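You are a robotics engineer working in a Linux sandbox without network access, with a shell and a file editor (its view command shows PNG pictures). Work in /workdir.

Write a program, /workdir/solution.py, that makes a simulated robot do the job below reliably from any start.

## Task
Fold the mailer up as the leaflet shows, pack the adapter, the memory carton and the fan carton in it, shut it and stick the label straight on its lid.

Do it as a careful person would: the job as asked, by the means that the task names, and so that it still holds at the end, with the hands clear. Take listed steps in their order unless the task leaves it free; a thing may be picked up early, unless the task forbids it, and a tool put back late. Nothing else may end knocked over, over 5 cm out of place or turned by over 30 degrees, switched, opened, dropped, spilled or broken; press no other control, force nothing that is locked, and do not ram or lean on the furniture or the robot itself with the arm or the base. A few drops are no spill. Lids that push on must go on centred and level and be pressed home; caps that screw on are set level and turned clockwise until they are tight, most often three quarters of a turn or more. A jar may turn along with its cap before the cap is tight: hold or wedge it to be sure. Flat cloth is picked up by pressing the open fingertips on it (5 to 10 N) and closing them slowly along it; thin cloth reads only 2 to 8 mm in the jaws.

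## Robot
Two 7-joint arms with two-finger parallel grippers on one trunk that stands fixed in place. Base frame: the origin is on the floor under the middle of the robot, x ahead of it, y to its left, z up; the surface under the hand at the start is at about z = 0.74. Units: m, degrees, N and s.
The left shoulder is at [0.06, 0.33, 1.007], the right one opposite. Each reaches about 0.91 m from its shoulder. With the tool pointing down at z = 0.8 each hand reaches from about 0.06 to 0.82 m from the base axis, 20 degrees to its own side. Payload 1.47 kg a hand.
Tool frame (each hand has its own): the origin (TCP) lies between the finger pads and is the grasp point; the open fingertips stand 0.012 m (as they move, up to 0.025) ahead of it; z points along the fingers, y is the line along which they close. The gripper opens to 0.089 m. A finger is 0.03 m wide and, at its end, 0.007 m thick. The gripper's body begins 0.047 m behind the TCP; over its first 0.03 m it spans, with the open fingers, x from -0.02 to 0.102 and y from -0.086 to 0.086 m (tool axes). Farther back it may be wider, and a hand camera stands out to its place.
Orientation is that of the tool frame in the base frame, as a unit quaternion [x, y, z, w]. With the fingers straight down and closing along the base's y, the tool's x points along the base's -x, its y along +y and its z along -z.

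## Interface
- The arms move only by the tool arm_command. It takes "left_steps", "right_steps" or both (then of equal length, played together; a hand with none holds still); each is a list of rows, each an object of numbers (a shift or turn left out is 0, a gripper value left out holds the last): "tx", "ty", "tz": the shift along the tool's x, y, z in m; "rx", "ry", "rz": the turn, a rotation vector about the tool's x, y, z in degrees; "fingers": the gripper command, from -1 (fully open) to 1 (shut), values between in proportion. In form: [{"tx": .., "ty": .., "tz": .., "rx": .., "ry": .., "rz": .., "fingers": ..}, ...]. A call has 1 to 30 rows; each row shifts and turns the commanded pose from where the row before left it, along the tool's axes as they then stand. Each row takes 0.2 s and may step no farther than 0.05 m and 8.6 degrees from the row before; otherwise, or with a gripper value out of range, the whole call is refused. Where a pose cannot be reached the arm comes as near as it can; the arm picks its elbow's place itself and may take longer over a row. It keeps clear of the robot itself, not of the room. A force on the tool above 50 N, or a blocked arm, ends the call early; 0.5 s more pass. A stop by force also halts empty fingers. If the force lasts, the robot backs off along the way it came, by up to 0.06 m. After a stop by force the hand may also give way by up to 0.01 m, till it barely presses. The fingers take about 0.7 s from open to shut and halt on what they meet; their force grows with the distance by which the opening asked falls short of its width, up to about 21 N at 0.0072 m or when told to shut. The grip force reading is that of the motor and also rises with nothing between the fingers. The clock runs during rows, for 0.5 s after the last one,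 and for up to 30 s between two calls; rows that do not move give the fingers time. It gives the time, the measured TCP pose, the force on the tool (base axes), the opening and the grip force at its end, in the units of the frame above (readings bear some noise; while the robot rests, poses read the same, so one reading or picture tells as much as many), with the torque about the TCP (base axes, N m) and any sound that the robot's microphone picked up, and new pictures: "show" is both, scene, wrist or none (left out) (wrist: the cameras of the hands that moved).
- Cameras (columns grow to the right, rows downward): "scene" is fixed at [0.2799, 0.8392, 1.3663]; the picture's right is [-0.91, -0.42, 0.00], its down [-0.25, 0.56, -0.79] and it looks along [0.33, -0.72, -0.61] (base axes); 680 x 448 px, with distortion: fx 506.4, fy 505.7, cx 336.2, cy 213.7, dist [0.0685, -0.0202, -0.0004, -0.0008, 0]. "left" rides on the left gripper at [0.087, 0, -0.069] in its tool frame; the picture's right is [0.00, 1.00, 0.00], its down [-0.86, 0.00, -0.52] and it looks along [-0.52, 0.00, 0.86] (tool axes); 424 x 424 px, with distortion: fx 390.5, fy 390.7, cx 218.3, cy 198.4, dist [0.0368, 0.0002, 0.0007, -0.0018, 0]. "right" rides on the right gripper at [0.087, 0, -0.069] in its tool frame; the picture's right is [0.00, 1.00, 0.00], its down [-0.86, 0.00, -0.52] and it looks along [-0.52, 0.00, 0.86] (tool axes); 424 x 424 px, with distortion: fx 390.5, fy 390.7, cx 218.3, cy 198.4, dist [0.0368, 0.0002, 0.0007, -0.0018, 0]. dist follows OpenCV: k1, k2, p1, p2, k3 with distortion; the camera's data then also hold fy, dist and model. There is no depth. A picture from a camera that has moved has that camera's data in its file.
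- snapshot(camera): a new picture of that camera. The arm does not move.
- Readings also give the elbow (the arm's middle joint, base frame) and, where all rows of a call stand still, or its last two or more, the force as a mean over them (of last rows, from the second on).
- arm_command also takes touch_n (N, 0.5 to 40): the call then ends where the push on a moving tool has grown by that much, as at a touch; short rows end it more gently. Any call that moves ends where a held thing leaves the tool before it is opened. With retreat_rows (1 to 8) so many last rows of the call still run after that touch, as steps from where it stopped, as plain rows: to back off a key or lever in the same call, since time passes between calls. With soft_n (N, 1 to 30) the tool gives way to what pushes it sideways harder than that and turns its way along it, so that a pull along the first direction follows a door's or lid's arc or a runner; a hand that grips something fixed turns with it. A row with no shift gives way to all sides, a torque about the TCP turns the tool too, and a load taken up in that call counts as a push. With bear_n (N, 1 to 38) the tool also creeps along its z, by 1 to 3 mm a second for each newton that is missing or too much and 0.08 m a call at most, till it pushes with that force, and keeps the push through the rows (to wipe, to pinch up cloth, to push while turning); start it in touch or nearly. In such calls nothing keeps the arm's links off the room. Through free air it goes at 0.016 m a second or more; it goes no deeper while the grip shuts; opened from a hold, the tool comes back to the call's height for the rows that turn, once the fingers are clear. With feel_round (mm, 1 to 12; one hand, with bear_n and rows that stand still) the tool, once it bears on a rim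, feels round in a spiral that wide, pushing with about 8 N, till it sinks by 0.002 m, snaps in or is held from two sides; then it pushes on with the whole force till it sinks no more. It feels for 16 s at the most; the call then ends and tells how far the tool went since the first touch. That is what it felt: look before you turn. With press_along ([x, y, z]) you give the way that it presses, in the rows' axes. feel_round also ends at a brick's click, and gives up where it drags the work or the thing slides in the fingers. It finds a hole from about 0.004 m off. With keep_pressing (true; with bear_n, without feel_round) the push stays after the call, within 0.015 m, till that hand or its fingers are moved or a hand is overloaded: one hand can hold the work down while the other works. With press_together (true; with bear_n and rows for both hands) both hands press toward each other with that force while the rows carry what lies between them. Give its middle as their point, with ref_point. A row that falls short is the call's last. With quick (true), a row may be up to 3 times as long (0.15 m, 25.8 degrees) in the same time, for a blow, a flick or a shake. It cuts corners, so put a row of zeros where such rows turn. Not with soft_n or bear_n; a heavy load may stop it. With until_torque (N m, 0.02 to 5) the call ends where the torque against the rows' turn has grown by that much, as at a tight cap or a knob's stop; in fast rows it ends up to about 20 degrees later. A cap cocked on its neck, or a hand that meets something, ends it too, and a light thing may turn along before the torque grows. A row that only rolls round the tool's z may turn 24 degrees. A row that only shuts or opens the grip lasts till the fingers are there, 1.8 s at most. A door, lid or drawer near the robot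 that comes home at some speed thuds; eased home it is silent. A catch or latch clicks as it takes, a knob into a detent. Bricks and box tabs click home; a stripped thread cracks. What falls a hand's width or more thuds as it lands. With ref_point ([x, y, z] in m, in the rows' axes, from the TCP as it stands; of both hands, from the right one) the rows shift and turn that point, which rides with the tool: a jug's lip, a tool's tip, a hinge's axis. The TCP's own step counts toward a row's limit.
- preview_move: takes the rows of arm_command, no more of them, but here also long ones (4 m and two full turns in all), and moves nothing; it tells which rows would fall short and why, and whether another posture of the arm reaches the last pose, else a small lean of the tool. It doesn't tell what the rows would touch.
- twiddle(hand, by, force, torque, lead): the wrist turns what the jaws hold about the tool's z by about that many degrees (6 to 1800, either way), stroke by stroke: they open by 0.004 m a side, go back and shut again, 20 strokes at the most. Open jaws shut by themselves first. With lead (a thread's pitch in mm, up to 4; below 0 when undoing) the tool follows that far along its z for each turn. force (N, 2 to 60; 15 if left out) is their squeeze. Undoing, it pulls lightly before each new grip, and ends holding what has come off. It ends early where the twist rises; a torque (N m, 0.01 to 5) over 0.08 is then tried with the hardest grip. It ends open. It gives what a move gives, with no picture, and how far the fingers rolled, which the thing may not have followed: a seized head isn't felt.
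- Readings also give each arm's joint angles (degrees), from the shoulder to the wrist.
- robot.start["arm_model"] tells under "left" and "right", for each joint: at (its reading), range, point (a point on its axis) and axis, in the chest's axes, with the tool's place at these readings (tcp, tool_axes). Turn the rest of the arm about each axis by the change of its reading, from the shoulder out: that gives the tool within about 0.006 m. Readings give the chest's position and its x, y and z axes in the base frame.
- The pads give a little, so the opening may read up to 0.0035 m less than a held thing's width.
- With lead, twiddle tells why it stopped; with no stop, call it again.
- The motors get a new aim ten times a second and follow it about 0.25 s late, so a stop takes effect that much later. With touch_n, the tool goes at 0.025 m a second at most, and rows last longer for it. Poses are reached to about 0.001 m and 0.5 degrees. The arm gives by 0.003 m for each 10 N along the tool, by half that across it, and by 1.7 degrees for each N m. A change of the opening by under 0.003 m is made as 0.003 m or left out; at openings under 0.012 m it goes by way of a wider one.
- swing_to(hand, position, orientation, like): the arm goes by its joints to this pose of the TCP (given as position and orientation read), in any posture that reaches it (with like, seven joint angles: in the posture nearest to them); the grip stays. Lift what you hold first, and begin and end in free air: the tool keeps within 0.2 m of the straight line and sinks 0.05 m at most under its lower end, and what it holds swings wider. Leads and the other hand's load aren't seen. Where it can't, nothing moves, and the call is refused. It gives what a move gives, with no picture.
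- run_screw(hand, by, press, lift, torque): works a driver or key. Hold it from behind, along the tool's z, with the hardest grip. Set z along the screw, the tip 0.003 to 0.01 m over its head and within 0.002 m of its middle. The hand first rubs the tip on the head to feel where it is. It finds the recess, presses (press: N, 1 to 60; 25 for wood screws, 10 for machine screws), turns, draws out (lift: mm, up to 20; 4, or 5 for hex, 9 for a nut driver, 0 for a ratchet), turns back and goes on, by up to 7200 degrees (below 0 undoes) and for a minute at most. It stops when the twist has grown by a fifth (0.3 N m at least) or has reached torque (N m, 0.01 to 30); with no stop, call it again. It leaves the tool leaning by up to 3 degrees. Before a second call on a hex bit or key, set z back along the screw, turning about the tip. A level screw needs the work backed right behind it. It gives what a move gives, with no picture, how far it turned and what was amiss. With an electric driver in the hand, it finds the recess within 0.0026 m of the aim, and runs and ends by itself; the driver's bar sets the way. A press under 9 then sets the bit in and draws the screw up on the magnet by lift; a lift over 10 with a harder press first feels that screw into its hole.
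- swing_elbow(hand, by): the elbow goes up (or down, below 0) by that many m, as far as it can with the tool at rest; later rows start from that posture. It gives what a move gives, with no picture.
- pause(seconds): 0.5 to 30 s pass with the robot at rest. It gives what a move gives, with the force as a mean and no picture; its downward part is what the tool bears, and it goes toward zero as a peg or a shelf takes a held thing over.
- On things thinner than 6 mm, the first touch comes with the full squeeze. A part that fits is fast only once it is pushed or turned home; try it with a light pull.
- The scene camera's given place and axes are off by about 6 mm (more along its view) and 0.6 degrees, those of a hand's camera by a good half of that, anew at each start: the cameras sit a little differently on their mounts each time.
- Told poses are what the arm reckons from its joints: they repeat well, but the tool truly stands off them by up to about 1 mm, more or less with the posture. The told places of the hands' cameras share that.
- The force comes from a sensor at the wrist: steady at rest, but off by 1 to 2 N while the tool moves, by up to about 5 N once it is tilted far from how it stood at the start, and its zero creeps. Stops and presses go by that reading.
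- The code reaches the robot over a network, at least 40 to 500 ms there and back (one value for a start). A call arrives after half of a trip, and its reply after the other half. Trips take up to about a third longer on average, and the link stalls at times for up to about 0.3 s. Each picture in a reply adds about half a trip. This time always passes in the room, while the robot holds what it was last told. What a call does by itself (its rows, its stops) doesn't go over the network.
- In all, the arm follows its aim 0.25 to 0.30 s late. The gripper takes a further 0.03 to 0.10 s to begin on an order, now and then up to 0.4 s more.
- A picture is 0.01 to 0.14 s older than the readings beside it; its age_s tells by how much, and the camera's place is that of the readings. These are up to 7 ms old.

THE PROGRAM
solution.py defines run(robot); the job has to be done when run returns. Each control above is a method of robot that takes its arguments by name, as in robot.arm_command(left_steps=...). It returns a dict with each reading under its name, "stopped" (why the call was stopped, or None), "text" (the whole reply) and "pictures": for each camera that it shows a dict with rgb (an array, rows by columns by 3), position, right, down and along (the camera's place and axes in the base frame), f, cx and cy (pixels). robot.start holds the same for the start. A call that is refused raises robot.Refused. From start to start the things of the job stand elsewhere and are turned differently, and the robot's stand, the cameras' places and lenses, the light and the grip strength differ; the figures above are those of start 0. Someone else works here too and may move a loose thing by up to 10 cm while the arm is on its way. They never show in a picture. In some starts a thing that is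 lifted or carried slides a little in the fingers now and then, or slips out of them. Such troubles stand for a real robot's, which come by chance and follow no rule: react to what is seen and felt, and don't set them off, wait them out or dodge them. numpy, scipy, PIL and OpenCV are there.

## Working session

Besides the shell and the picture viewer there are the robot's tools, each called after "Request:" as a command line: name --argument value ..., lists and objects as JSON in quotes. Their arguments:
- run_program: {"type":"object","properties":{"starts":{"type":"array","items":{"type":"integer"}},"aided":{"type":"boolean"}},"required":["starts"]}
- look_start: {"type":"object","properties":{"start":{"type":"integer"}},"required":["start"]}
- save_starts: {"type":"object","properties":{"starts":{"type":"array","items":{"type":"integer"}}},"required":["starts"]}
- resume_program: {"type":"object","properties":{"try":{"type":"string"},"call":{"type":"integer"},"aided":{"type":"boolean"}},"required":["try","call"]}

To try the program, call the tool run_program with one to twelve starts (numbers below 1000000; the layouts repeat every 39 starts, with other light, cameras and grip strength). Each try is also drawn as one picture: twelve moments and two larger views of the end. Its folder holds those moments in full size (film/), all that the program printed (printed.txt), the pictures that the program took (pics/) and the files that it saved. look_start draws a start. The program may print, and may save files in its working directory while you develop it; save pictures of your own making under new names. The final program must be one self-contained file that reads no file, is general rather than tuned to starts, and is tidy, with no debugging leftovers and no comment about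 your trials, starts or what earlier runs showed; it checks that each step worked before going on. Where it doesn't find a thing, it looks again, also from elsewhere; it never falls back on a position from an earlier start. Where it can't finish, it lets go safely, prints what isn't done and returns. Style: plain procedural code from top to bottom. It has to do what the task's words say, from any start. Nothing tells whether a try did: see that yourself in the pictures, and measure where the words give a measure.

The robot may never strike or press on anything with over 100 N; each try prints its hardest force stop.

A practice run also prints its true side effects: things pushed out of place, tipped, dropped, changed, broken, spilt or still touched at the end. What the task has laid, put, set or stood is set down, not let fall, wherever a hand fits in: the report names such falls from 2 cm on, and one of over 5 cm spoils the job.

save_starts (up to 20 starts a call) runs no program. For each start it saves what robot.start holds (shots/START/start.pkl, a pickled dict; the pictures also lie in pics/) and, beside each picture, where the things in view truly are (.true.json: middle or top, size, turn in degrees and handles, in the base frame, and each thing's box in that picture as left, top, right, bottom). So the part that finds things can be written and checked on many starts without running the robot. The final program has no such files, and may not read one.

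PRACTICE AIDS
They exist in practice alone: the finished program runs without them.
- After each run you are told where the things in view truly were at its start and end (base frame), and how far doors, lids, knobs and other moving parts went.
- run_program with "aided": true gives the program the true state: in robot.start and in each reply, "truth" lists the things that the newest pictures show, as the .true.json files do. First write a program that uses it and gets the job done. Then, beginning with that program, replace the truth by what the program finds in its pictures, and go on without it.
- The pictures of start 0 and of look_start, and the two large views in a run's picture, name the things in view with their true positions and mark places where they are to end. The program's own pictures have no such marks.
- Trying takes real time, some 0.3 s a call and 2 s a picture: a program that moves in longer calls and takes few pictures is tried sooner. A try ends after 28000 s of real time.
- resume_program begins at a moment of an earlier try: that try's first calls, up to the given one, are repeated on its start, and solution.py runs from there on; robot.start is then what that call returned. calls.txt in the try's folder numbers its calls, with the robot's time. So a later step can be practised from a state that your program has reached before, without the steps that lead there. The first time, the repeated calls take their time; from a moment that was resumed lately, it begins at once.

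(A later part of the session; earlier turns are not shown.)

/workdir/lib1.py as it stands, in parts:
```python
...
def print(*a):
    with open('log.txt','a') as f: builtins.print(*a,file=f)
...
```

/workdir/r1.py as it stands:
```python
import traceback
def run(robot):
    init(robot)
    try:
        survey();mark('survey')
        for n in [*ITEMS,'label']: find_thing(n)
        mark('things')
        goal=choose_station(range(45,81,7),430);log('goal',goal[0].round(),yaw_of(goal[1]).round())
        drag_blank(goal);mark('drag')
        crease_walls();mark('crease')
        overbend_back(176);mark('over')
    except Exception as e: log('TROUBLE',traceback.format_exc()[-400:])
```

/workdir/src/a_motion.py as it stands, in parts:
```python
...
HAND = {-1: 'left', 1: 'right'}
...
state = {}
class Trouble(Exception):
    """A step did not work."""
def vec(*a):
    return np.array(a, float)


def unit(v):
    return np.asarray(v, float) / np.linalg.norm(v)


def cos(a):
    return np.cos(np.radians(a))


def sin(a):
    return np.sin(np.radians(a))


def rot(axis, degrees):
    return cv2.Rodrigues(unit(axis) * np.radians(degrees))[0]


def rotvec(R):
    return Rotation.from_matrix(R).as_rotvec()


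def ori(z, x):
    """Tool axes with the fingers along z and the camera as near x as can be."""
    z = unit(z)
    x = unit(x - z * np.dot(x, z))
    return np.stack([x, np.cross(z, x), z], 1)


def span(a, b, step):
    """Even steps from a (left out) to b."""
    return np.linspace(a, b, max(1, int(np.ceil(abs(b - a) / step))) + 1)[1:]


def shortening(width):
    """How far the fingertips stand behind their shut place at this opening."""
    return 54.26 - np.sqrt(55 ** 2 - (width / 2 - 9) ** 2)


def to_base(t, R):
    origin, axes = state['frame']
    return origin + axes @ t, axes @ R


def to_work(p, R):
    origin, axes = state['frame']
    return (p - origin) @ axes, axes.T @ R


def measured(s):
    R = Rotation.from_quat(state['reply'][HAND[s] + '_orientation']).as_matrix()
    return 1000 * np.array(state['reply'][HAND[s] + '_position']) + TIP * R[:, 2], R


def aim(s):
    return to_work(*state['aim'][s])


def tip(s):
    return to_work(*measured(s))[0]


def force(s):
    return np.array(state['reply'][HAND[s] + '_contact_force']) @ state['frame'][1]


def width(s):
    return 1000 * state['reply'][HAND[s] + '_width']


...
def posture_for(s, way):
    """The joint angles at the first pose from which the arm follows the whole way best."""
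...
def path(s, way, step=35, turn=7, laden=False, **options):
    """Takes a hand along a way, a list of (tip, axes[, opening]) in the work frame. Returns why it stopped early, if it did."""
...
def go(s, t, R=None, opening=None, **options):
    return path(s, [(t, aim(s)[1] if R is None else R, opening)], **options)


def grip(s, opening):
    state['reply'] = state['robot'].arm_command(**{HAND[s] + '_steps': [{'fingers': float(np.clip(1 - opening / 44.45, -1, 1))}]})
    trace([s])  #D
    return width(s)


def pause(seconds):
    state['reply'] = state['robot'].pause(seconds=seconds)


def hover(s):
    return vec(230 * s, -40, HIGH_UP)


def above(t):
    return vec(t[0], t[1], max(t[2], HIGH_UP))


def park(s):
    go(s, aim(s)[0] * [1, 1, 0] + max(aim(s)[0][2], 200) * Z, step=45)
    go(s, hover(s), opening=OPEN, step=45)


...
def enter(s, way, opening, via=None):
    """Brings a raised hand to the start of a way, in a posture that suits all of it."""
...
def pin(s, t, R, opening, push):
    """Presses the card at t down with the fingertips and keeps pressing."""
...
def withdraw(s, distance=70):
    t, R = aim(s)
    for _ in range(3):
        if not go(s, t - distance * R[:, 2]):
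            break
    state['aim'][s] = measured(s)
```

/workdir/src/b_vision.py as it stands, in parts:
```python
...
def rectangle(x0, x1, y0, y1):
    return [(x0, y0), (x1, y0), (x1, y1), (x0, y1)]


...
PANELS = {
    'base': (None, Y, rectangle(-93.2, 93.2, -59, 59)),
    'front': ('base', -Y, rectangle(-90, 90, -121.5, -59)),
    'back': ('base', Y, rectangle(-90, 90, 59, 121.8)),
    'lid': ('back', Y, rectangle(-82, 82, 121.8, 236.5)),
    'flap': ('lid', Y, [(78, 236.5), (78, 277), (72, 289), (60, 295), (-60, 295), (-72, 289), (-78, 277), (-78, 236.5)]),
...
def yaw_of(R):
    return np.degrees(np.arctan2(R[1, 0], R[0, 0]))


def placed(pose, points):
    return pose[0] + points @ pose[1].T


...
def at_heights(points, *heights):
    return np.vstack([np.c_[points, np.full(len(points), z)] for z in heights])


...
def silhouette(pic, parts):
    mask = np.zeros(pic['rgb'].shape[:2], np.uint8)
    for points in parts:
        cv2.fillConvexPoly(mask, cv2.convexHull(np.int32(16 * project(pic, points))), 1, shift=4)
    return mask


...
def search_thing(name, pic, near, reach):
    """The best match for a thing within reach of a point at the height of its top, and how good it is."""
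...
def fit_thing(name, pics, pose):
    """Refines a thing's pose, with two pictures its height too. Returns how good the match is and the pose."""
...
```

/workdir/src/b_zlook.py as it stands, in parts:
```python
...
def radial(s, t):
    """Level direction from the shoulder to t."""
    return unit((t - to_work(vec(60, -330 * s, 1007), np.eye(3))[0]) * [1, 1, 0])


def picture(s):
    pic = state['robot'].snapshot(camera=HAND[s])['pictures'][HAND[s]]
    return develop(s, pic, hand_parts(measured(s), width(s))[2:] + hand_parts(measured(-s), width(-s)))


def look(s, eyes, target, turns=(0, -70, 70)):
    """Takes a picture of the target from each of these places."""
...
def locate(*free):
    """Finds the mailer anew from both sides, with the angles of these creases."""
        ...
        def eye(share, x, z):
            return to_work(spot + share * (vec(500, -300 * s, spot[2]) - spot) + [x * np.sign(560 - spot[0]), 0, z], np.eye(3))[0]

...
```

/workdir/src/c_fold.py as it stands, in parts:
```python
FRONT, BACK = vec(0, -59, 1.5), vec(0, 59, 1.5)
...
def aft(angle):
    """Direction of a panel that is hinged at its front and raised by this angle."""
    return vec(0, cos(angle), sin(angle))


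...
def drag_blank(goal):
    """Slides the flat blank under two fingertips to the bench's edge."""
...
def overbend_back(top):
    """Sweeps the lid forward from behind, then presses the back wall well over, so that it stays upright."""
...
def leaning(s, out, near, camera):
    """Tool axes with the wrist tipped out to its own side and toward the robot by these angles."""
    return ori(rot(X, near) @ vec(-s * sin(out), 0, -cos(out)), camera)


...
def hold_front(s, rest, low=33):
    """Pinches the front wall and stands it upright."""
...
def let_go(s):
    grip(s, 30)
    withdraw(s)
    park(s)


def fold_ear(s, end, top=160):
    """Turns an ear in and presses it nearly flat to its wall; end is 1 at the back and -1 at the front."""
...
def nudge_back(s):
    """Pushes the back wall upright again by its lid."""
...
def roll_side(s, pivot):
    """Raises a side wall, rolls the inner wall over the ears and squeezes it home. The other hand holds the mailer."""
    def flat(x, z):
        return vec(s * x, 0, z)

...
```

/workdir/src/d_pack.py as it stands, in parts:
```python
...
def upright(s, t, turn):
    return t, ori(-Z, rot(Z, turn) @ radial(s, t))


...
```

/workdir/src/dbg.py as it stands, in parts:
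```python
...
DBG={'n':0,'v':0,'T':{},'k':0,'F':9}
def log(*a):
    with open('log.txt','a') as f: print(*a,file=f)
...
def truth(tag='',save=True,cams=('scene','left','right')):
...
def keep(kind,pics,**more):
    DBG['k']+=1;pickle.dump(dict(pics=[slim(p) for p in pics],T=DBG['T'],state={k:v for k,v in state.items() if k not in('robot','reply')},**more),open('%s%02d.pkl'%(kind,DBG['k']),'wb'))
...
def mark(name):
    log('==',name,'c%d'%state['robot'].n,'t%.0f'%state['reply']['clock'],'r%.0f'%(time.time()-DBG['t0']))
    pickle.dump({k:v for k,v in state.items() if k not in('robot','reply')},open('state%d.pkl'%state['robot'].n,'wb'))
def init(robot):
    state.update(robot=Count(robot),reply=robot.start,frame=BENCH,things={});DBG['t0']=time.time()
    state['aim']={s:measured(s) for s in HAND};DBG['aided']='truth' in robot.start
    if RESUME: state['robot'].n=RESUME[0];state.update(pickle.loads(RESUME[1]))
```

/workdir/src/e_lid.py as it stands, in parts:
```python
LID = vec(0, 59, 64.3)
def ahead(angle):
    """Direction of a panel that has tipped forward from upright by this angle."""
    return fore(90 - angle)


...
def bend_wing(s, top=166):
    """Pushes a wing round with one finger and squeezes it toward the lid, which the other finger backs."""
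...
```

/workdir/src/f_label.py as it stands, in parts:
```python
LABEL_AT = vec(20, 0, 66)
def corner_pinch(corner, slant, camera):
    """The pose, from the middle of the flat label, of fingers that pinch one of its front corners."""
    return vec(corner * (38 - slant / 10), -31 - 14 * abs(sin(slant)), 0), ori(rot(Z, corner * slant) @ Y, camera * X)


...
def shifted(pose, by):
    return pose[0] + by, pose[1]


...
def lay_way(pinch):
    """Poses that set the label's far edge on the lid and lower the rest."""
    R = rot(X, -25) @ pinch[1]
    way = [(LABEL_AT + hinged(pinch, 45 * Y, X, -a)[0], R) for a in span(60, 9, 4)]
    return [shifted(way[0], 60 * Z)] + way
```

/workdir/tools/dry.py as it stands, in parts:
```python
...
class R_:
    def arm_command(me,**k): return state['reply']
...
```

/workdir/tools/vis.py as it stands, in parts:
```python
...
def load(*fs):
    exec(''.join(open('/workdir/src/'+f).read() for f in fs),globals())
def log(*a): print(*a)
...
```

Request:
resume_program --try "071_start7" --call 158 --aided true

```text
start 7: the program ran to its end; ended at 268 s after 29 calls; force stops 1, the hardest at 131 N; side effects: post box right side is still touched; post box left inner is still touched; picture: runs/073_start7/film.png
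truly, at the start (base frame, m): mailer middle [0.584, 0.012, 0.741], turned -89.0 degrees; adapter middle [0.697, 0.35, 0.758], turned 105.0 degrees; mailer inside top [0.588, 0.013, 0.743], turned -89.0 degrees; memory carton middle [0.77, 0.37, 0.754], turned 105.0 degrees; fan carton middle [0.848, 0.391, 0.755], turned 105.0 degrees; label middle [0.737, -0.265, 0.815], turned -72.0 degrees; mailer right front ear middle [0.496, -0.105, 0.741], turned to -0.0 degrees (shut 90.0, open 0.0); mailer right wall top middle [0.585, -0.147, 0.741], turned to 0.0 degrees (shut 90.0, open 0.0); mailer right outer wall middle [0.585, -0.113, 0.741], turned to -0.0 degrees (shut 90.0, open 0.0); mailer right inner wall middle [0.586, -0.182, 0.741], turned to 0.0 degrees (shut 90.0, open 0.0); mailer front wall middle [0.493, 0.011, 0.741], turned to -0.0 degrees (shut 90.0, open 0.0); mailer left inner wall middle [0.581, 0.207, 0.741], turned to 0.0 degrees (shut 90.0, open 0.0); mailer left front ear middle [0.493, 0.128, 0.741], turned to -0.0 degrees (shut 90.0, open 0.0); mailer left wall top middle [0.582, 0.172, 0.741], turned to 0.0 degrees (shut 90.0, open 0.0); mailer left outer wall middle [0.582, 0.137, 0.741], turned to -0.0 degrees (shut 90.0, open 0.0); mailer right back ear middle [0.674, -0.103, 0.741], turned to 0.0 degrees (shut 90.0, open 0.0)
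truly, at the end (base frame, m): mailer middle [0.314, 0.087, 0.741], turned -150.0 degrees; adapter middle [0.697, 0.35, 0.758], turned 105.0 degrees; mailer inside top [0.316, 0.084, 0.742], turned -150.0 degrees; memory carton middle [0.77, 0.37, 0.754], turned 105.0 degrees; fan carton middle [0.848, 0.391, 0.755], turned 105.0 degrees; label middle [0.737, -0.265, 0.815], turned -72.0 degrees; mailer left inner wall middle [0.482, 0.184, 0.742], turned to 0.0 degrees (shut 90.0, open 0.0); mailer tuck flap middle [0.426, -0.108, 0.862], turned to 0.0 degrees (shut 90.0, open 0.0); mailer left wall top middle [0.453, 0.167, 0.742], turned to -0.6 degrees (shut 90.0, open 0.0); mailer lid middle [0.391, -0.048, 0.812], turned to -1.3 degrees (shut 90.0, open 0.0); mailer left lid wing middle [0.483, 0.004, 0.813], turned to 0.1 degrees (shut 90.0, open 0.0); mailer left outer wall middle [0.422, 0.149, 0.741], turned to 0.4 degrees (shut 90.0, open 0.0); mailer left front ear middle [0.378, 0.208, 0.768], turned to 0.1 degrees (shut 90.0, open 0.0); mailer left back ear middle [0.456, 0.073, 0.759], turned to 0.1 degrees (shut 90.0, open 0.0); mailer right lid wing middle [0.3, -0.101, 0.812], turned to -0.2 degrees (shut 90.0, open 0.0); mailer back wall middle [0.356, 0.014, 0.76], turned to 37.1 degrees (shut 90.0, open 0.0)
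truly, parts that move: mailer right front ear turns from 90 (shut) to 0 (open) degrees: -0 at the start, -1.7 to -0 on the way, -0.2 at the end; mailer right wall top turns from 90 (shut) to 0 (open) degrees: 0 at the start, 0 to 0 on the way, -0 at the end; mailer right outer wall turns from 90 (shut) to 0 (open) degrees: -0 at the start, -0.6 to 1.6 on the way, 1.6 at the end; mailer right inner wall turns from 90 (shut) to 0 (open) degrees: 0 at the start, 0 to 0 on the way, -0 at the end; mailer front wall turns from 90 (shut) to 0 (open) degrees: -0 at the start, -0 to 125.1 on the way, 62.5 at the end; mailer left inner wall turns from 90 (shut) to 0 (open) degrees: 0 at the start, 0 to 0 on the way, 0 at the end; mailer left front ear turns from 90 (shut) to 0 (open) degrees: -0 at the start, -0 to 0.1 on the way, 0.1 at the end; mailer left wall top turns from 90 (shut) to 0 (open) degrees: 0 at the start, -0.6 to 0 on the way, -0.6 at the end
```

```bash
cd /workdir && ./lg 80; cat tools/sheet.py; python3 tools/sheet.py - 0,9,1 1
```

```text
--- 073_start7
stopped in row 4 (left hand): the force on the tool passed its limit at 131 N (the readings are from after the stop); the commanded pose is now the measured one
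 c153 l [-179 5 -1] e [33 32 -330] F [-1 0 3] w80.4 
 c153 r [216 -27 328] F [0 0 0] w88.8 
 # 1 pinned BW=37 FW=62 [-57 -204 1] -60 0
 c157 r [230 -40 300] F [0 0 1] w88.8 
 c158 r [150 255 202] F [0 0 0] w0.0 
 c159 r [59 236 112] F [0 0 0] w0.0 
 c159 l [-179 5 -1] e [33 32 -331] F [0 0 4] w80.4 
 # 1 b BW=37 FW=62 [-57 -205 1] -60 0
 c163 r [59 185 167] F [0 0 0] w0.0 
 c163 l [-179 5 -1] e [33 32 -331] F [0 0 4] w80.4 
 # 1 b BW=37 FW=62 [-57 -205 1] -60 0
 c167 r [59 117 198] F [0 0 0] w0.0 
 c167 l [-179 5 -1] e [33 32 -331] F [0 0 3] w80.4 
 # 1 b BW=37 FW=62 [-57 -205 1] -60 0
 c171 r [59 43 203] F [0 0 0] w0.0 
 c171 l [-179 5 -1] e [33 32 -331] F [-1 0 3] w80.4 
 # 2 b BW=37 FW=62 [-57 -205 1] -60 0
 c175 r [59 -25 182] F [0 0 0] w0.0 
 c175 l [-179 5 -1] e [33 32 -331] F [-1 0 3] w80.4 
 # 2 b BW=37 [-57 -205 1] -60 0
 c179 r [59 -74 145] F [0 0 0] w0.0 
 c179 l [-179 5 -1] e [33 32 -331] F [-1 0 4] w80.4 
 # 2 b BW=37 [-57 -205 1] -60 0
import sys,glob,cv2,numpy as np,os
d=sys.argv[1] if len(sys.argv)>1 and sys.argv[1]!='-' else sorted(glob.glob('runs/*'))[-1]
fs=sorted(glob.glob(d+'/s[0-9]*.png'))
if len(sys.argv)>2: fs=fs[eval('slice('+sys.argv[2]+')')]
cols=int(sys.argv[3]) if len(sys.argv)>3 else 3
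ims=[]
for f in fs:
    im=cv2.imread(f);im=cv2.resize(im,None,fx=380/im.shape[0],fy=380/im.shape[0],interpolation=cv2.INTER_AREA)
    im=(255*(im/255.)**.8).astype(np.uint8)
    cv2.putText(im,os.path.basename(f)[:-4],(5,20),0,.6,(0,255,255),2);ims.append(im)
W=max(i.shape[1] for i in ims);ims=[np.pad(i,((0,0),(0,W-i.shape[1]),(0,0))) for i in ims]
while len(ims)%cols: ims.append(ims[0]*0)
cv2.imwrite('v/a.png',np.vstack([np.hstack(ims[i:i+cols]) for i in range(0,len(ims),cols)]))
```

View /workdir/v/a.png

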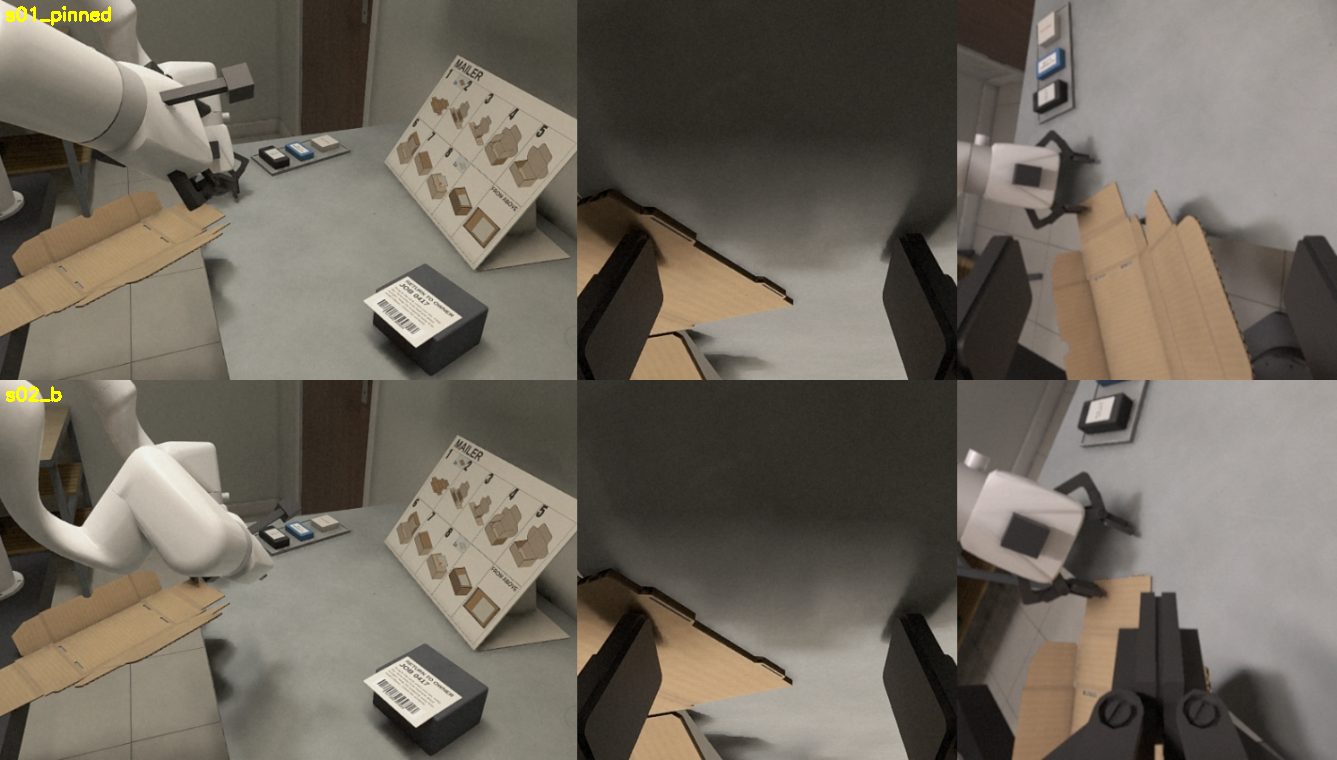

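```bash
cd /workdir && cat > ed <<'E'
#!/usr/bin/env python3
# usage: ./ed <<< blocks  "@file" / old / "=>" / new
import sys,re
for m in re.finditer(r'^@(\S+)\n(.*?)\n=>\n(.*?)(?=^@|\Z)',sys.stdin.read(),re.S|re.M):
    import glob
    f=glob.glob('/workdir/src/'+m[1]+'*')[0] if not m[1].endswith('.py') else m[1];s=open(f).read();old,new=m[2],m[3][:-1]
    if ' ... ' in old:
        a,b=old.split(' ... ');i=s.find(a);j=s.find(b,i+len(a)) if b!='END' else len(s)-4
        if i<0 or j<0 or s.count(a)>1: print('FAILED',f,old[:60]);continue
        s=s[:i]+new+s[j+len(b):]
    elif s.count(old)!=1: print('FAILED',s.count(old),f,old[:60]);continue
    else: s=s.replace(old,new)
    open(f,'w').write(s)
E
chmod +x ed; ./ed <<'E'
@a_
                                                press_along=(-Z @ R).tolist())
    state['aim'][s] = measured(s)
=>
                                                press_along=(-Z @ R).tolist())
    state['aim'][s] = measured(s)
    if state['reply']['stopped']:
        raise Trouble('the card gave way under the fingers')
@c_
    pin(-s, vec(-185 * s, 0, 3), leaning(-s, 22, 0, -s * X), 80, 25)
=>
    pin(-s, vec(-192 * s, 6, 3), leaning(-s, 15, 0, -s * X), 70, 15)
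@c_
        if np.linalg.norm(t) < 10 and abs(yaw_of(R)) < 3:
=>
        if np.linalg.norm(t) < 9 and abs(yaw_of(R)) < 3:
@c_
        go(s, placed((t, R), held[0]), R @ held[1], step=10, turn=2.5, bear_n=10)
=>
        go(s, placed((t + 5 * unit(t), R), held[0]), R @ held[1], step=10, turn=2.5, bear_n=10)
@r1.py
range(45,81,7)
=>
range(55,81,6)
E
cat > r2.py <<'E'
import traceback
def run(robot):
    global easiest
    init(robot);DBG['F']=4
    old=easiest
    def easiest(c,w): return [k for k in c if k[0]==ARM][0] if w is overbend_way else old(c,w)
    try:
        overbend_back(176);mark('over')
    except Exception as e: log('TROUBLE',traceback.format_exc()[-400:])
ARM=1
E
./mk r2.py 071 153
```

```text
(no output)
```

Request:
resume_program --try "071_start7" --call 153 --aided true

```text
start 7: the program ran to its end; ended at 330 s after 55 calls; force stops 0; side effects: none; picture: runs/074_start7/film.png
truly, at the start (base frame, m): mailer middle [0.584, 0.012, 0.741], turned -89.0 degrees; adapter middle [0.697, 0.35, 0.758], turned 105.0 degrees; mailer inside top [0.588, 0.013, 0.743], turned -89.0 degrees; memory carton middle [0.77, 0.37, 0.754], turned 105.0 degrees; fan carton middle [0.848, 0.391, 0.755], turned 105.0 degrees; label middle [0.737, -0.265, 0.815], turned -72.0 degrees; mailer right front ear middle [0.496, -0.105, 0.741], turned to -0.0 degrees (shut 90.0, open 0.0); mailer right wall top middle [0.585, -0.147, 0.741], turned to 0.0 degrees (shut 90.0, open 0.0); mailer right outer wall middle [0.585, -0.113, 0.741], turned to -0.0 degrees (shut 90.0, open 0.0); mailer right inner wall middle [0.586, -0.182, 0.741], turned to 0.0 degrees (shut 90.0, open 0.0); mailer front wall middle [0.493, 0.011, 0.741], turned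 to -0.0 degrees (shut 90.0, open 0.0); mailer left inner wall middle [0.581, 0.207, 0.741], turned to 0.0 degrees (shut 90.0, open 0.0); mailer left front ear middle [0.493, 0.128, 0.741], turned to -0.0 degrees (shut 90.0, open 0.0); mailer left wall top middle [0.582, 0.172, 0.741], turned to 0.0 degrees (shut 90.0, open 0.0); mailer left outer wall middle [0.582, 0.137, 0.741], turned to -0.0 degrees (shut 90.0, open 0.0); mailer right back ear middle [0.674, -0.103, 0.741], turned to 0.0 degrees (shut 90.0, open 0.0)
truly, at the end (base frame, m): mailer middle [0.326, 0.314, 0.095], turned -7.0 degrees; adapter middle [0.697, 0.35, 0.758], turned 105.0 degrees; mailer inside top [0.326, 0.309, 0.096], turned -7.0 degrees; memory carton middle [0.77, 0.37, 0.754], turned 105.0 degrees; fan carton middle [0.848, 0.391, 0.755], turned 105.0 degrees; label middle [0.737, -0.265, 0.815], turned -72.0 degrees
truly, parts that move: mailer right front ear turns from 90 (shut) to 0 (open) degrees: -0 at the start, -1.7 to -0 on the way, -0.8 at the end; mailer right wall top turns from 90 (shut) to 0 (open) degrees: 0 at the start, 0 to 0 on the way, -0 at the end; mailer right outer wall turns from 90 (shut) to 0 (open) degrees: -0 at the start, -1.2 to 0.5 on the way, -0.9 at the end; mailer right inner wall turns from 90 (shut) to 0 (open) degrees: 0 at the start, 0 to 0 on the way, -0 at the end; mailer front wall turns from 90 (shut) to 0 (open) degrees: -0 at the start, -0 to 125.1 on the way, 62 at the end; mailer left inner wall turns from 90 (shut) to 0 (open) degrees: 0 at the start, -3.7 to 0.3 on the way, -1 at the end; mailer left front ear turns from 90 (shut) to 0 (open) degrees: -0 at the start, -0 to 0.5 on the way, 0.5 at the end; mailer left wall top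 turns from 90 (shut) to 0 (open) degrees: 0 at the start, -5.1 to 0.4 on the way, -5.1 at the end
```

```bash
cd /workdir && ./lg 80; python3 tools/sheet.py - 0,9,1 1
```

```text
--- 074_start7
 # 0 swept BW=107 L=4 [-7 -79 2] -21 0
 # 1 behind BW=52 FW=63 [-6 -79 2] -21 0
 c180 r [29 22 6] e [0 2 5] F [3 -1 9] w0.0 
 # 1 top BW=50 FW=62 [-115 -102 2] -28 0
 c190 l [-208 8 68] F [0 0 0] w68.4 thud
c200 box [408 124] -88.5 sh0.09 err [192.1 76.7] -81.5 BW=116/ FW=-58/ LBE=-31/ RBE=-33/ 
c208 box [289 137] -46.0 sh0.14 err [101.2 -149.8] -39.0 BW=133/ FW=70/ LBE=-34/ RBE=8/ 
TROUBLE "solution.py", line 1075, in run
 overbend_back(176);mark('over')
 ~~~~~~~~~~~~~^^^^^
 File "solution.py", line 780, in overbend_back
 locate('front', 'back', ('back ear', -1), ('back ear', 1))
 ~~~~~~^^^^^^^^^^^^^^^^^^^^^^^^^^^^^^^^^^^^^^^^^^^^^^^^^^^^
 File "solution.py", line 626, in locate
 raise Trouble('the mailer was not found')
<run_path>.Trouble: the mailer was not found
```

View /workdir/v/a.png

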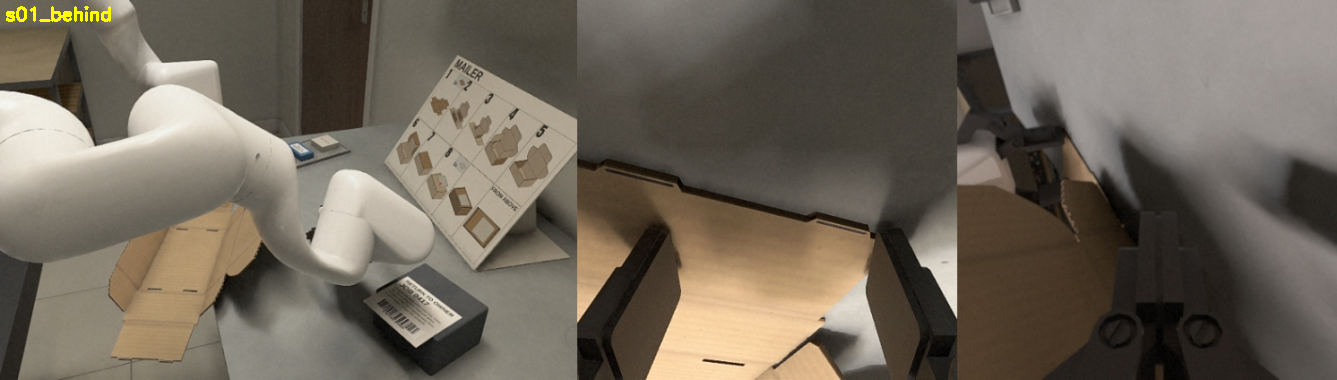

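```bash
cd /workdir && ./ed <<'E'
@c_
def overbend_way(s, rest): ...     park(s)
    withdraw(-s)
=>
def pressing_back(s, angle, r=54):
    R = leaning(s, np.interp(r, [54, 180], [12, 45]), np.interp(r, [54, 180], [0, 20]) - np.interp(angle, [125, 150], [0, 22]), Y)
    return 30 * s * X + BACK + r * aft(angle) + 1.5 * aft(angle - 90) + 16 * R[:, 0], R


def overbend_way(s, rest):
    def lifting(angle):
        return 60 * s * X + BACK + 206 * aft(angle), leaning(s, 50, 35, aft(35))

    sweep = [shifted(lifting(rest - 18), by) for by in ([90 * s, 0, 130], [50 * s, 0, 25], 0)] + [lifting(a) for a in span(rest - 18, 116, 4)]
    return sweep, [pressing_back(s, 124, r) for r in span(190, 54, 10)]


def overbend_back(top):
    """Sweeps the lid forward from behind, then presses the back wall well over, so that it stays upright."""
    s, rest = easiest([(s, state['angles']['back']) for s in HAND], overbend_way)
    sweep, slide = overbend_way(s, rest)
    pin(-s, vec(-192 * s, 10, 3), leaning(-s, 15, 0, -s * X), 70, 18)
    enter(s, sweep + slide + [pressing_back(s, 170)], 0)
    path(s, sweep)
    truth('swept', 0)  #D
    path(s, slide)
    truth('slid', 1)  #D
    for deep in (top - 10, top - 4, top):
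        path(s, [pressing_back(s, a) for a in (135, 150, deep)], step=6)
        pause(2)
    truth('top', 0)  #D
    path(s, [pressing_back(s, a) for a in (150, 135, 120)] + [(vec(60 * s, 85, 75), leaning(s, 40, 0, Y))], step=12)
    go(s, vec(220 * s, 100, 200))
    park(s)
    withdraw(-s)
@a_
    state['reply'] = state['robot'].arm_command(**{HAND[s] + '_steps': [{}] * 6} ... under the fingers')
=>
    twist = 0
    for _ in range(4 if opening else 1):
        state['reply'] = state['robot'].arm_command(**{HAND[s] + '_steps': [{'rx': 2 * twist}] + [{}] * 5}, bear_n=push,
                                                    keep_pressing=True, press_along=(-Z @ R).tolist())
        state['aim'][s] = measured(s)
        if state['reply']['stopped']:
            raise Trouble('the card gave way under the fingers')
        twist = float(state['reply'][HAND[s] + '_torque'] @ state['aim'][s][1][:, 0])
        log('pin', force(s), 'tw%.2f' % twist, np.degrees(rotvec(R.T @ aim(s)[1])).round(2).tolist(), tip(s), width(s))  #D
E
./mk r2.py 071 153
```

```text
(no output)
```

Request:
resume_program --try "071_start7" --call 153 --aided true

```text
start 7: the program ran to its end; ended at 308 s after 44 calls; force stops 0; side effects: none; picture: runs/075_start7/film.png
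truly, at the start (base frame, m): mailer middle [0.584, 0.012, 0.741], turned -89.0 degrees; adapter middle [0.697, 0.35, 0.758], turned 105.0 degrees; mailer inside top [0.588, 0.013, 0.743], turned -89.0 degrees; memory carton middle [0.77, 0.37, 0.754], turned 105.0 degrees; fan carton middle [0.848, 0.391, 0.755], turned 105.0 degrees; label middle [0.737, -0.265, 0.815], turned -72.0 degrees; mailer right front ear middle [0.496, -0.105, 0.741], turned to -0.0 degrees (shut 90.0, open 0.0); mailer right wall top middle [0.585, -0.147, 0.741], turned to 0.0 degrees (shut 90.0, open 0.0); mailer right outer wall middle [0.585, -0.113, 0.741], turned to -0.0 degrees (shut 90.0, open 0.0); mailer right inner wall middle [0.586, -0.182, 0.741], turned to 0.0 degrees (shut 90.0, open 0.0); mailer front wall middle [0.493, 0.011, 0.741], turned to -0.0 degrees (shut 90.0, open 0.0); mailer left inner wall middle [0.581, 0.207, 0.741], turned to 0.0 degrees (shut 90.0, open 0.0); mailer left front ear middle [0.493, 0.128, 0.741], turned to -0.0 degrees (shut 90.0, open 0.0); mailer left wall top middle [0.582, 0.172, 0.741], turned to 0.0 degrees (shut 90.0, open 0.0); mailer left outer wall middle [0.582, 0.137, 0.741], turned to -0.0 degrees (shut 90.0, open 0.0); mailer right back ear middle [0.674, -0.103, 0.741], turned to 0.0 degrees (shut 90.0, open 0.0)
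truly, at the end (base frame, m): mailer middle [0.518, 0.029, 0.742], turned -91.0 degrees; adapter middle [0.697, 0.35, 0.758], turned 105.0 degrees; mailer inside top [0.522, 0.029, 0.743], turned -91.0 degrees; memory carton middle [0.77, 0.37, 0.754], turned 105.0 degrees; fan carton middle [0.848, 0.391, 0.755], turned 105.0 degrees; label middle [0.737, -0.265, 0.815], turned -72.0 degrees; mailer right lid wing middle [0.566, -0.077, 0.862], turned to 0.6 degrees (shut 90.0, open 0.0); mailer left lid wing middle [0.569, 0.133, 0.862], turned to 0.1 degrees (shut 90.0, open 0.0); mailer tuck flap middle [0.56, 0.028, 0.947], turned to 0.9 degrees (shut 90.0, open 0.0); mailer lid middle [0.568, 0.028, 0.862], turned to 0.4 degrees (shut 90.0, open 0.0); mailer right front ear middle [0.441, -0.086, 0.767], turned to -0.7 degrees (shut 90.0, open 0.0); mailer left front ear middle [0.445, 0.146, 0.767], turned to 0.0 degrees (shut 90.0, open 0.0); mailer right inner wall middle [0.515, -0.165, 0.742], turned to 0.0 degrees (shut 90.0, open 0.0); mailer left inner wall middle [0.521, 0.223, 0.741], turned to 0.1 degrees (shut 90.0, open 0.0); mailer right back ear middle [0.587, -0.084, 0.773], turned to -32.9 degrees (shut 90.0, open 0.0); mailer right wall top middle [0.515, -0.131, 0.742], turned to 0.0 degrees (shut 90.0, open 0.0)
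truly, parts that move: mailer right front ear turns from 90 (shut) to 0 (open) degrees: -0 at the start, -0.8 to -0 on the way, -0.7 at the end; mailer right wall top turns from 90 (shut) to 0 (open) degrees: 0 at the start, 0 to 0 on the way, 0 at the end; mailer right outer wall turns from 90 (shut) to 0 (open) degrees: -0 at the start, -0 to -0 on the way, 0 at the end; mailer right inner wall turns from 90 (shut) to 0 (open) degrees: 0 at the start, 0 to 0 on the way, 0 at the end; mailer front wall turns from 90 (shut) to 0 (open) degrees: -0 at the start, -0 to 64.1 on the way, 58.2 at the end; mailer left inner wall turns from 90 (shut) to 0 (open) degrees: 0 at the start, 0 to 0.1 on the way, 0.1 at the end; mailer left front ear turns from 90 (shut) to 0 (open) degrees: -0 at the start, -0 to -0 on the way, 0 at the end; mailer left wall top turns from 90 (shut) to 0 (open) degrees: 0 at the start, -0.1 to 0 on the way, -0.1 at the end
```

```bash
cd /workdir && ./lg 80
```

```text
--- 075_start7
pin [-0.4 -5.9 18.7] tw0.39 [0.33, 0.3, -0.19] [-189.8 11 0] 72.5
pin [0 -4.5 19.6] tw0.36 [0.5, -0.04, -0.13] [-189.6 11.5 -0.1] 72.5
pin [0.8 -3.5 17.8] tw0.12 [1.11, 0.36, 0.11] [-189.9 12.5 -0.2] 72.5
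pin [0.6 -3.3 18.1] tw0.14 [1.35, 0.12, 0.08] [-189.8 12.9 -0.3] 72.7
 # 0 swept FW=64 L=7 [0 1 1] 0 0
 # 1 slid BW=124 [0 2 1] 0 0
 c173 r [28 30 30] e [-1 9 20] F [3 6 25] w0.0 
 c175 r [28 29 25] e [-1 9 20] F [3 4 28] w0.0 
 c177 r [27 29 22] e [-1 9 21] F [3 3 28] w0.0 
 # 1 top BW=160 FW=58 LBE=-69 RBE=-69 [0 -1 1] -1 0
c197 box [517 29] -90.9 sh0.94 err [0.1 -0.5] 0.1 BW=95/160 FW=58/58 LBE=-33/-33 RBE=-32/-33 
== over c197 t308 r168
```

```bash
cd /workdir && cat > src/d_pack.py <<'E'


ITEMS = {'adapter': (88, 44, 24), 'memory carton': (78, 40, 17), 'fan carton': (54, 54, 18)}
FLOOR, BITE, FARTHEST = 3, 12, 735


def distance_out(pose):
    return np.linalg.norm(pose[0][:2] - [60, 330])


def spin(t, camera):
    """How far a camera direction is turned from the left arm's own; the wrist cannot pass 180 degrees."""
    r = radial(-1, t)
    return np.degrees(np.arctan2(np.cross(r, camera)[2], r @ camera))


def upright(t, turn):
    """The left hand pointing down at t, tipped outward only as far as the arm's length demands."""
    r = radial(-1, t)
    tipped = np.interp(distance_out(to_base(t, np.eye(3))), [695, FARTHEST], [0, 7])
    return t, rot(np.cross(r, Z), tipped) @ ori(-Z, rot(Z, turn) @ r)


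def rake(name, pose):
    """Draws an item that lies too far out toward the robot."""
    centre, axes = to_work(*pose)
    out = max(np.r_[axes.T[:2], -axes.T[:2]], key=lambda axis: axis @ radial(-1, centre))
    R = ori(out * sin(42) - Z * cos(42), Z)
    t = centre + (abs(out @ axes) @ ITEMS[name] / 2 + 38) * out + (16 - ITEMS[name][2]) * Z
    end = t - (distance_out(pose) - 680) * out
    way = [(t + 45 * Z, R), (t, R), (end, R), (end + 10 * out + 100 * Z, R)]
    enter(-1, way, 0, above(centre - 150 * out))
    path(-1, way, step=8)
    park(-1)


def in_box(name):
    """The middle of an item's top in the box's frame, or None if the item is not in there."""
    pic, = look(-1, [vec(-10, -25, 410)], vec(0, -20, 0))
    score, pose = fit_thing(name, [pic], search_thing(name, unclaimed(pic, name), to_base((FLOOR + ITEMS[name][2]) * Z, np.eye(3))[0], 70)[1])
    report_thing(name, score, pose, pic, 1)  #D
    if score > 0.7:
        state['things'][name] = pose
        return to_work(*pose)[0]
    return None


def bring(name, set_at):
    """Picks an item up and sets it down in the box."""
    _, wide, high = ITEMS[name]
    pose = find_thing(name)
    if distance_out(pose) > FARTHEST:
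        rake(name, pose)
        pose = find_thing(name)
    centre, axes = to_work(*pose)
    level = ori(-Z, -Y)
    lowest = max(FLOOR + high - BITE, 22 - 0.55 * max(0, 66 - abs(set_at) - wide / 2))
    inside = vec(set_at, 0, lowest - shortening(wide))
    t = centre - (BITE + shortening(wide)) * Z
    last = spin(inside, -Y)
    first = min((spin(t, sign * axes[:, 0]) for sign in (1, -1)), key=lambda a: abs(a - last) + 360 * (abs(a) > 150))
    aside, front = vec(min(t[0], -250), t[1], 100), vec(-250, -30, 100)
    down = [upright(t + z * Z, first) for z in (100, 28, 0)]
    across = [upright(t * [1, 1, 0] + 100 * Z, first), upright(aside, (2 * first + last) / 3),
              upright((aside + front) / 2, (first + 2 * last) / 3), upright(front, last),
              (vec(set_at, -15, 100), level), (vec(set_at, 0, 88), level)]
    enter(-1, down + across + [(inside, level)], wide + 18, above(t))
    pause(0.5)
    score, now = fit_thing(name, [picture(-1)], pose)
    log('pre %.2f' % score, now[0] - pose[0])  #D
    if score < 0.7 or np.linalg.norm(now[0] - pose[0]) > 5:
        raise Trouble(f'the {name} has moved')
    go(-1, *down[1])
    if go(-1, *down[2], touch_n=8):
        raise Trouble(f'the fingers did not get round the {name}')
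    grip(-1, wide - 4)
    log('grip %.1f' % width(-1), state['reply']['left_grasp_force'])  #D
    if path(-1, across, step=30, laden=True):
        raise Trouble(f'the {name} slipped out of the fingers')
    go(-1, inside, touch_n=5, laden=True)
    log('set', tip(-1), inside, '%.1f' % width(-1), state['reply']['left_grasp_force'])  #D
    grip(-1, wide + 6)
    go(-1, inside * [1, 1, 0] + 45 * Z, step=15)


def slide_left(name, start, end):
    """Pushes an item along the box's floor with the shut fingers."""
    half = ITEMS[name][1] / 2
    grip(-1, 0)
    path(-1, [(vec(start + half + 20, 0, z), aim(-1)[1]) for z in (45, 9)], step=15)
    path(-1, [(vec(end + half + x, 0, z), aim(-1)[1]) for x, z in ((12.5, 9), (20, 12))], step=5)


def pack(name, edge, last):
    """Packs an item beside those that are in already, whose right edge is given. Returns the new edge."""
    half = ITEMS[name][1] / 2
    set_at = edge + half + (0.5 if last else 22)
    bring(name, set_at)
    if not last:
        slide_left(name, set_at, edge + half)
    path(-1, [(aim(-1)[0] * [1, 1, 0] + 80 * Z, aim(-1)[1]), (vec(0, -25, 130), aim(-1)[1])])
    go(-1, *upright(hover(-1), -110), step=45)
    locate()
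    centre = in_box(name)
    if centre is None:
        raise Trouble(f'the {name} is not in the box')
    return centre[0] + half


def pack_all():
    """Packs the items from left to right; where the adapter lies out of reach behind the others, it comes last."""
    names, edge = list(ITEMS), -72
    if distance_out(state['things']['adapter']) > FARTHEST:
        names.reverse()
    for name in names:
        edge = pack(name, edge, name == names[-1])
E
./ed <<'E'
@b_z
        others = [placed(pose, ... score, pose = search_thing(name, pic, spot, 240)
=>
        score, pose = search_thing(name, unclaimed(pic, name), spot, 240)
@b_z
def find_thing(name):
=>
def unclaimed(pic, name):
    """Blanks the things other than this one out of a picture."""
    others = [placed(pose, at_heights(rectangle(-30, 30, -15, 15), 0)) for other, pose in state['things'].items() if other != name]
    return {**pic, 'clear': pic['clear'] * (1 - silhouette(pic, others))}


def find_thing(name):
@dbg
def report_thing(name,score,pose,pic):
=>
def report_thing(name,score,pose,pic,always=0):
@dbg
or DBG['v']: keep('t',[pic],name=name);log('c%d'%state['robot'].n,name,'%.2f'%score,pose[0].round()
=>
or always: keep('t',[pic],name=name);log('c%d'%state['robot'].n,name,'%.2f'%score,to_work(*pose)[0].round(),round(yaw_of(to_work(*pose)[1]))
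@dbg
            if k=='snapshot': DBG ... DBG['T']={}
            return
=>
            if k=='snapshot': DBG['T']={**DBG['T'],**{t['name']:t for t in out.get('truth',[])}}
            elif k=='arm_command' and min(state['aim'][s][0][2] for s in HAND if HAND[s]+'_steps' in kw)<880: DBG['T']={}
            return
@dbg
if score<0.9 or
=>
if score<0.85 or
@a_
        log('pin', force(s) ...   #D
=>
    if abs(twist) > 0.25 and opening: log('pin twist %.2f' % twist)  #D
@a_
range(4 if opening else 1)
=>
range(4 if opening > 50 else 1)
@c_
def choose_station(depths, ahead): ...     def cost(pose):
=>
def choose_station(depths, ahead, left=240):
    """A pose for the mailer, about so far ahead and at one of these depths from the edge, with room round it for the hands."""
    def mirrored(half):
        return np.float32(half + [(-x, y) for x, y in half[::-1]])

    low = mirrored([(150, -125), (left, -65), (left, 65), (160, 125), (140, 220), (85, 300)])
    high = mirrored([(320, -130), (320, 40), (290, 115), (230, 150), (200, 240), (120, 300)])
    label = state['things']['label']
    discs = [(state['things'][name][0], 70, low) for name in ITEMS]
    discs += [(placed(label, 25 * Y), 85, high), (placed(label, -250 * Y), 70, mirrored([(96, -61), (96, 61)]))]

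    def cost(pose):
@c_
    go(s, row_y + flat(88, 62), touch_n=10) ... END
=>
    go(s, row_y + flat(88, 62), touch_n=10)
    park(s)


def fold_side(s):
    """Folds the ears of one side in and locks the side wall over them, while the other hand holds the front wall."""
    hold_front(-s, state['angles']['front'])
    carry(-s, choose_station(range(90, 200, 10), 490, 190 if s > 0 else 240))
    truth('held', 0)  #D
    fold_ear(s, 1)
    fold_ear(s, -1)
    truth('ears', 0)  #D
    if s < 0:
        nudge_back(s)
        truth('nudged', 0)  #D
    park(s)
    roll_side(s, 160 if s < 0 else 95)
    let_go(-s)
    state['angles'].update({name: 90 for name in PANELS if name in ('front', 'back') or name[1] == s and name[0] != 'wing'})
    locate(('outer', s), 'lid')
@c_
def carry(s, origin, yaw):
=>
def carry(s, goal):
@c_
    state['frame'] = (origin, rot(Z, yaw))
=>
    state['frame'] = goal
@c_
    lead_in = [(t - 200 * R[:, 2], R), (t, R)]
=>
    lead_in = [(t + [30 * s, 0, 170], R), (t, R)]
@e_
def bend_flap(s, top=130): ...     t, R = way[0]
=>
def bend_flap(s, top=130):
    """Pinches the end of the tuck flap and rolls it well over."""
    way = [(LID + 114.7 * Z + 42 * ahead(a) + 64 * s * X, ori(-s * X, -ahead(a))) for a in np.r_[0, span(0, top, 6)]]
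    t, R = way[0]
@e_
    log('w', width(s))
    path(s, way)
    pause(3)
    truth(ALL, 'flap')
=>
    path(s, way)
    pause(3)
@e_
    log('w', width(s), way ... truth(ALL, 'wing')
    path
=>
    path
@e_
def shut_lid(s): ... END
=>
def bend_lid():
    """Bends the flap and both wings of the upright lid inward."""
    for s in HAND:
        hold_front(-s, 90, 43)
        if s < 0:
            bend_flap(s)
        bend_wing(s)
        let_go(-s)
        state['angles'].update({'flap': 74, ('wing', s): 92})
        locate('lid', 'flap', ('wing', s))


def shut_way(s, camera):
    reach = 26

    def at(lid, tilt, opening):
        R = ori(ahead(180 + tilt), camera * s * X)
        rear = (25 - 5 * camera) * s * X + LID + (114.7 - reach) * ahead(lid) + 1.5 * ahead(lid - 90)
        return rear + opening / 2 * ahead(90 + tilt) + shortening(opening) * R[:, 2], R, opening

    def pinching(lid, flap):
        return at(lid, lid + flap / 2 - 90, 2 * reach * cos(flap / 2) + 3 * sin(flap / 2) - 1)

    tipping = [shifted(at(0, 0, 88), [0, 12, z]) for z in (90, 10)] + [at(a, 0, 88) for a in span(0, 50, 4)] + [at(50, 0, 68)]
    tucking = [pinching(a, np.interp(a, [66, 76], [118, 108])) for a in span(50, 76, 3)]
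    pressing = [at(77, 33, 44), at(80, 15, 50)] + [at(a, 0, 56) for a in span(80, 89, 3)]
    return tipping + [pinching(50, a) for a in span(80, 118, 4)], tucking, pressing


def shut_lid():
    """Straddles the lid's front fold, pinches the flap in behind the front wall and presses the lid home."""
    s, camera = easiest([(s, camera) for s in HAND for camera in (1, -1)], shut_way)
    log('shut', s, camera)  #D
    tipping, tucking, pressing = shut_way(s, camera)
    pin(-s, vec(-94 * s, -39, 67), leaning(-s, 22, 0, -s * X), 14, 18)
    enter(s, tipping + tucking + pressing, 88)
    path(s, tipping)
    withdraw(-s, 90)
    park(-s)
    truth('tipped', 0)  #D
    path(s, tucking)
    path(s, pressing, touch_n=20)
    go(s, aim(s)[0] - 10 * Z, touch_n=12)
    pause(2)
    go(s, aim(s)[0] + 50 * Z, step=10)
    park(s)
    state['angles'].update(lid=90, flap=90)
    locate('lid')
@f_
def hinged(pose, point, axis, angle): ... def peel_way
=>
def peel_way
@a_
def span(a, b, step):
=>
def hinged(pose, point, axis, angle):
    Q = rot(axis, angle)
    return point + Q @ (pose[0] - point), Q @ pose[1]


def shifted(pose, by):
    return pose[0] + by, pose[1]


def span(a, b, step):
@f_
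    return [shifted(way[0], 60 * Z)] + way
=>
    return [shifted(way[0], 60 * Z)] + way


def choose_pinch(label):
    """The hand and the pinch that peel and lay the label most easily and keep clear of the box."""
    def cost(s, corner, slant, camera):
        pinch = corner_pinch(corner, slant, camera)
        way = [(placed(label, t), label[1] @ R) for t, R in sum(peel_way(pinch), [])]
        arm = placed(way[5], np.array([(55, 0, -110)] + [(0, 0, -z) for z in range(60, 340, 20)]))
        gap = np.linalg.norm(np.maximum(0, abs(arm[:, :2]) - [96, 61]), axis=1).min()
        return posture_for(s, way)[0] + posture_for(s, lay_way(pinch))[0] + abs(slant) / 10 + max(0, (80 - gap) / 8) ** 2

    s, *how = min(((s, corner, slant, camera) for s in HAND for corner in (1, -1) for slant in (0, -25, 25) for camera in (1, -1)),
                  key=lambda choice: cost(*choice))
    log('pinch', s, how, '%.1f' % cost(s, *how))  #D
    return s, corner_pinch(*how)


def peel_label():
    """Takes the label off its feeder. Returns the hand that holds it and the pinch."""
    label = to_work(*shifted(find_thing('label'), -75 * Z))
    park(1)
    s, pinch = choose_pinch(label)
    lead_in, peel, lift = ([(placed(label, t), label[1] @ R) for t, R in way] for way in peel_way(pinch))
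    enter(s, lead_in + peel + lift, 24, above(lead_in[0][0]))
    path(s, lead_in, step=20)
    grip(s, 0)
    path(s, peel, step=3, turn=4)
    log('peeled', tip(s) - aim(s)[0], '%.1f' % width(s))  #D
    if np.linalg.norm(tip(s) - aim(s)[0]) > 3:
        raise Trouble('the label does not come off its feeder')
    path(s, lift, laden=True)
    return s, pinch


def stick_label():
    """Lays the label on the lid and presses it down all over."""
    s, pinch = peel_label()
    way = lay_way(pinch)
    enter(s, way, None)
    path(s, way, step=8)
    truth('laid')  #D
    pin(-s, LABEL_AT + 28 * Y, leaning(-s, 0, 0, -s * X), 0, 8)
    go(s, aim(s)[0] + [0, 2, 5], opening=12)
    withdraw(s, 40)
    park(s)
    for y in (38, 19, 0, -19, -38):
        for x in (0, -34, 34):
            path(-s, [shifted(aim(-s), 14 * Z), (LABEL_AT + [x, y, 12], aim(-s)[1])], step=15)
            if not go(-s, LABEL_AT + [x, y, -14], touch_n=5):
                raise Trouble('felt no lid under the label')
    park(-s)
    locate('lid')
    pic, = look(s, [LABEL_AT + [0, -20, 300]], LABEL_AT)
    score, pose = fit_thing('stuck label', [pic], search_thing('stuck label', pic, placed(state['frame'], LABEL_AT), 40)[1])
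    report_thing('label', score, pose, pic, 1)  #D
    park(s)
    if score < 0.7 or abs((yaw_of(to_work(*pose)[1]) + 90) % 180 - 90) > 5:
        raise Trouble('the label does not lie straight on the lid')
E
cat > r1.py <<'E'
import traceback
def things():
    for n in [*ITEMS,'label']: find_thing(n)
STEPS=[('survey',survey),('things',things),('drag',lambda:drag_blank(choose_station(range(55,81,6),430))),('crease',crease_walls),('over',lambda:overbend_back(176)),
 ('left',lambda:fold_side(-1)),('right',lambda:fold_side(1)),('pack',pack_all),('bend',bend_lid),('shut',shut_lid),('label',stick_label)]
def run(robot):
    init(robot);DBG['F']=12
    try:
        for i,(n,f) in enumerate(STEPS):
            if i>=state.get('step',0): f();state['step']=i+1;mark(n)
    except Exception as e: log('TROUBLE c%d'%state['robot'].n,repr(e)[:300],[f.name+':%d'%f.lineno for f in traceback.extract_tb(e.__traceback__)[1:]]);truth('trouble')
E
./mk r1.py
```

```text
(no output)
```

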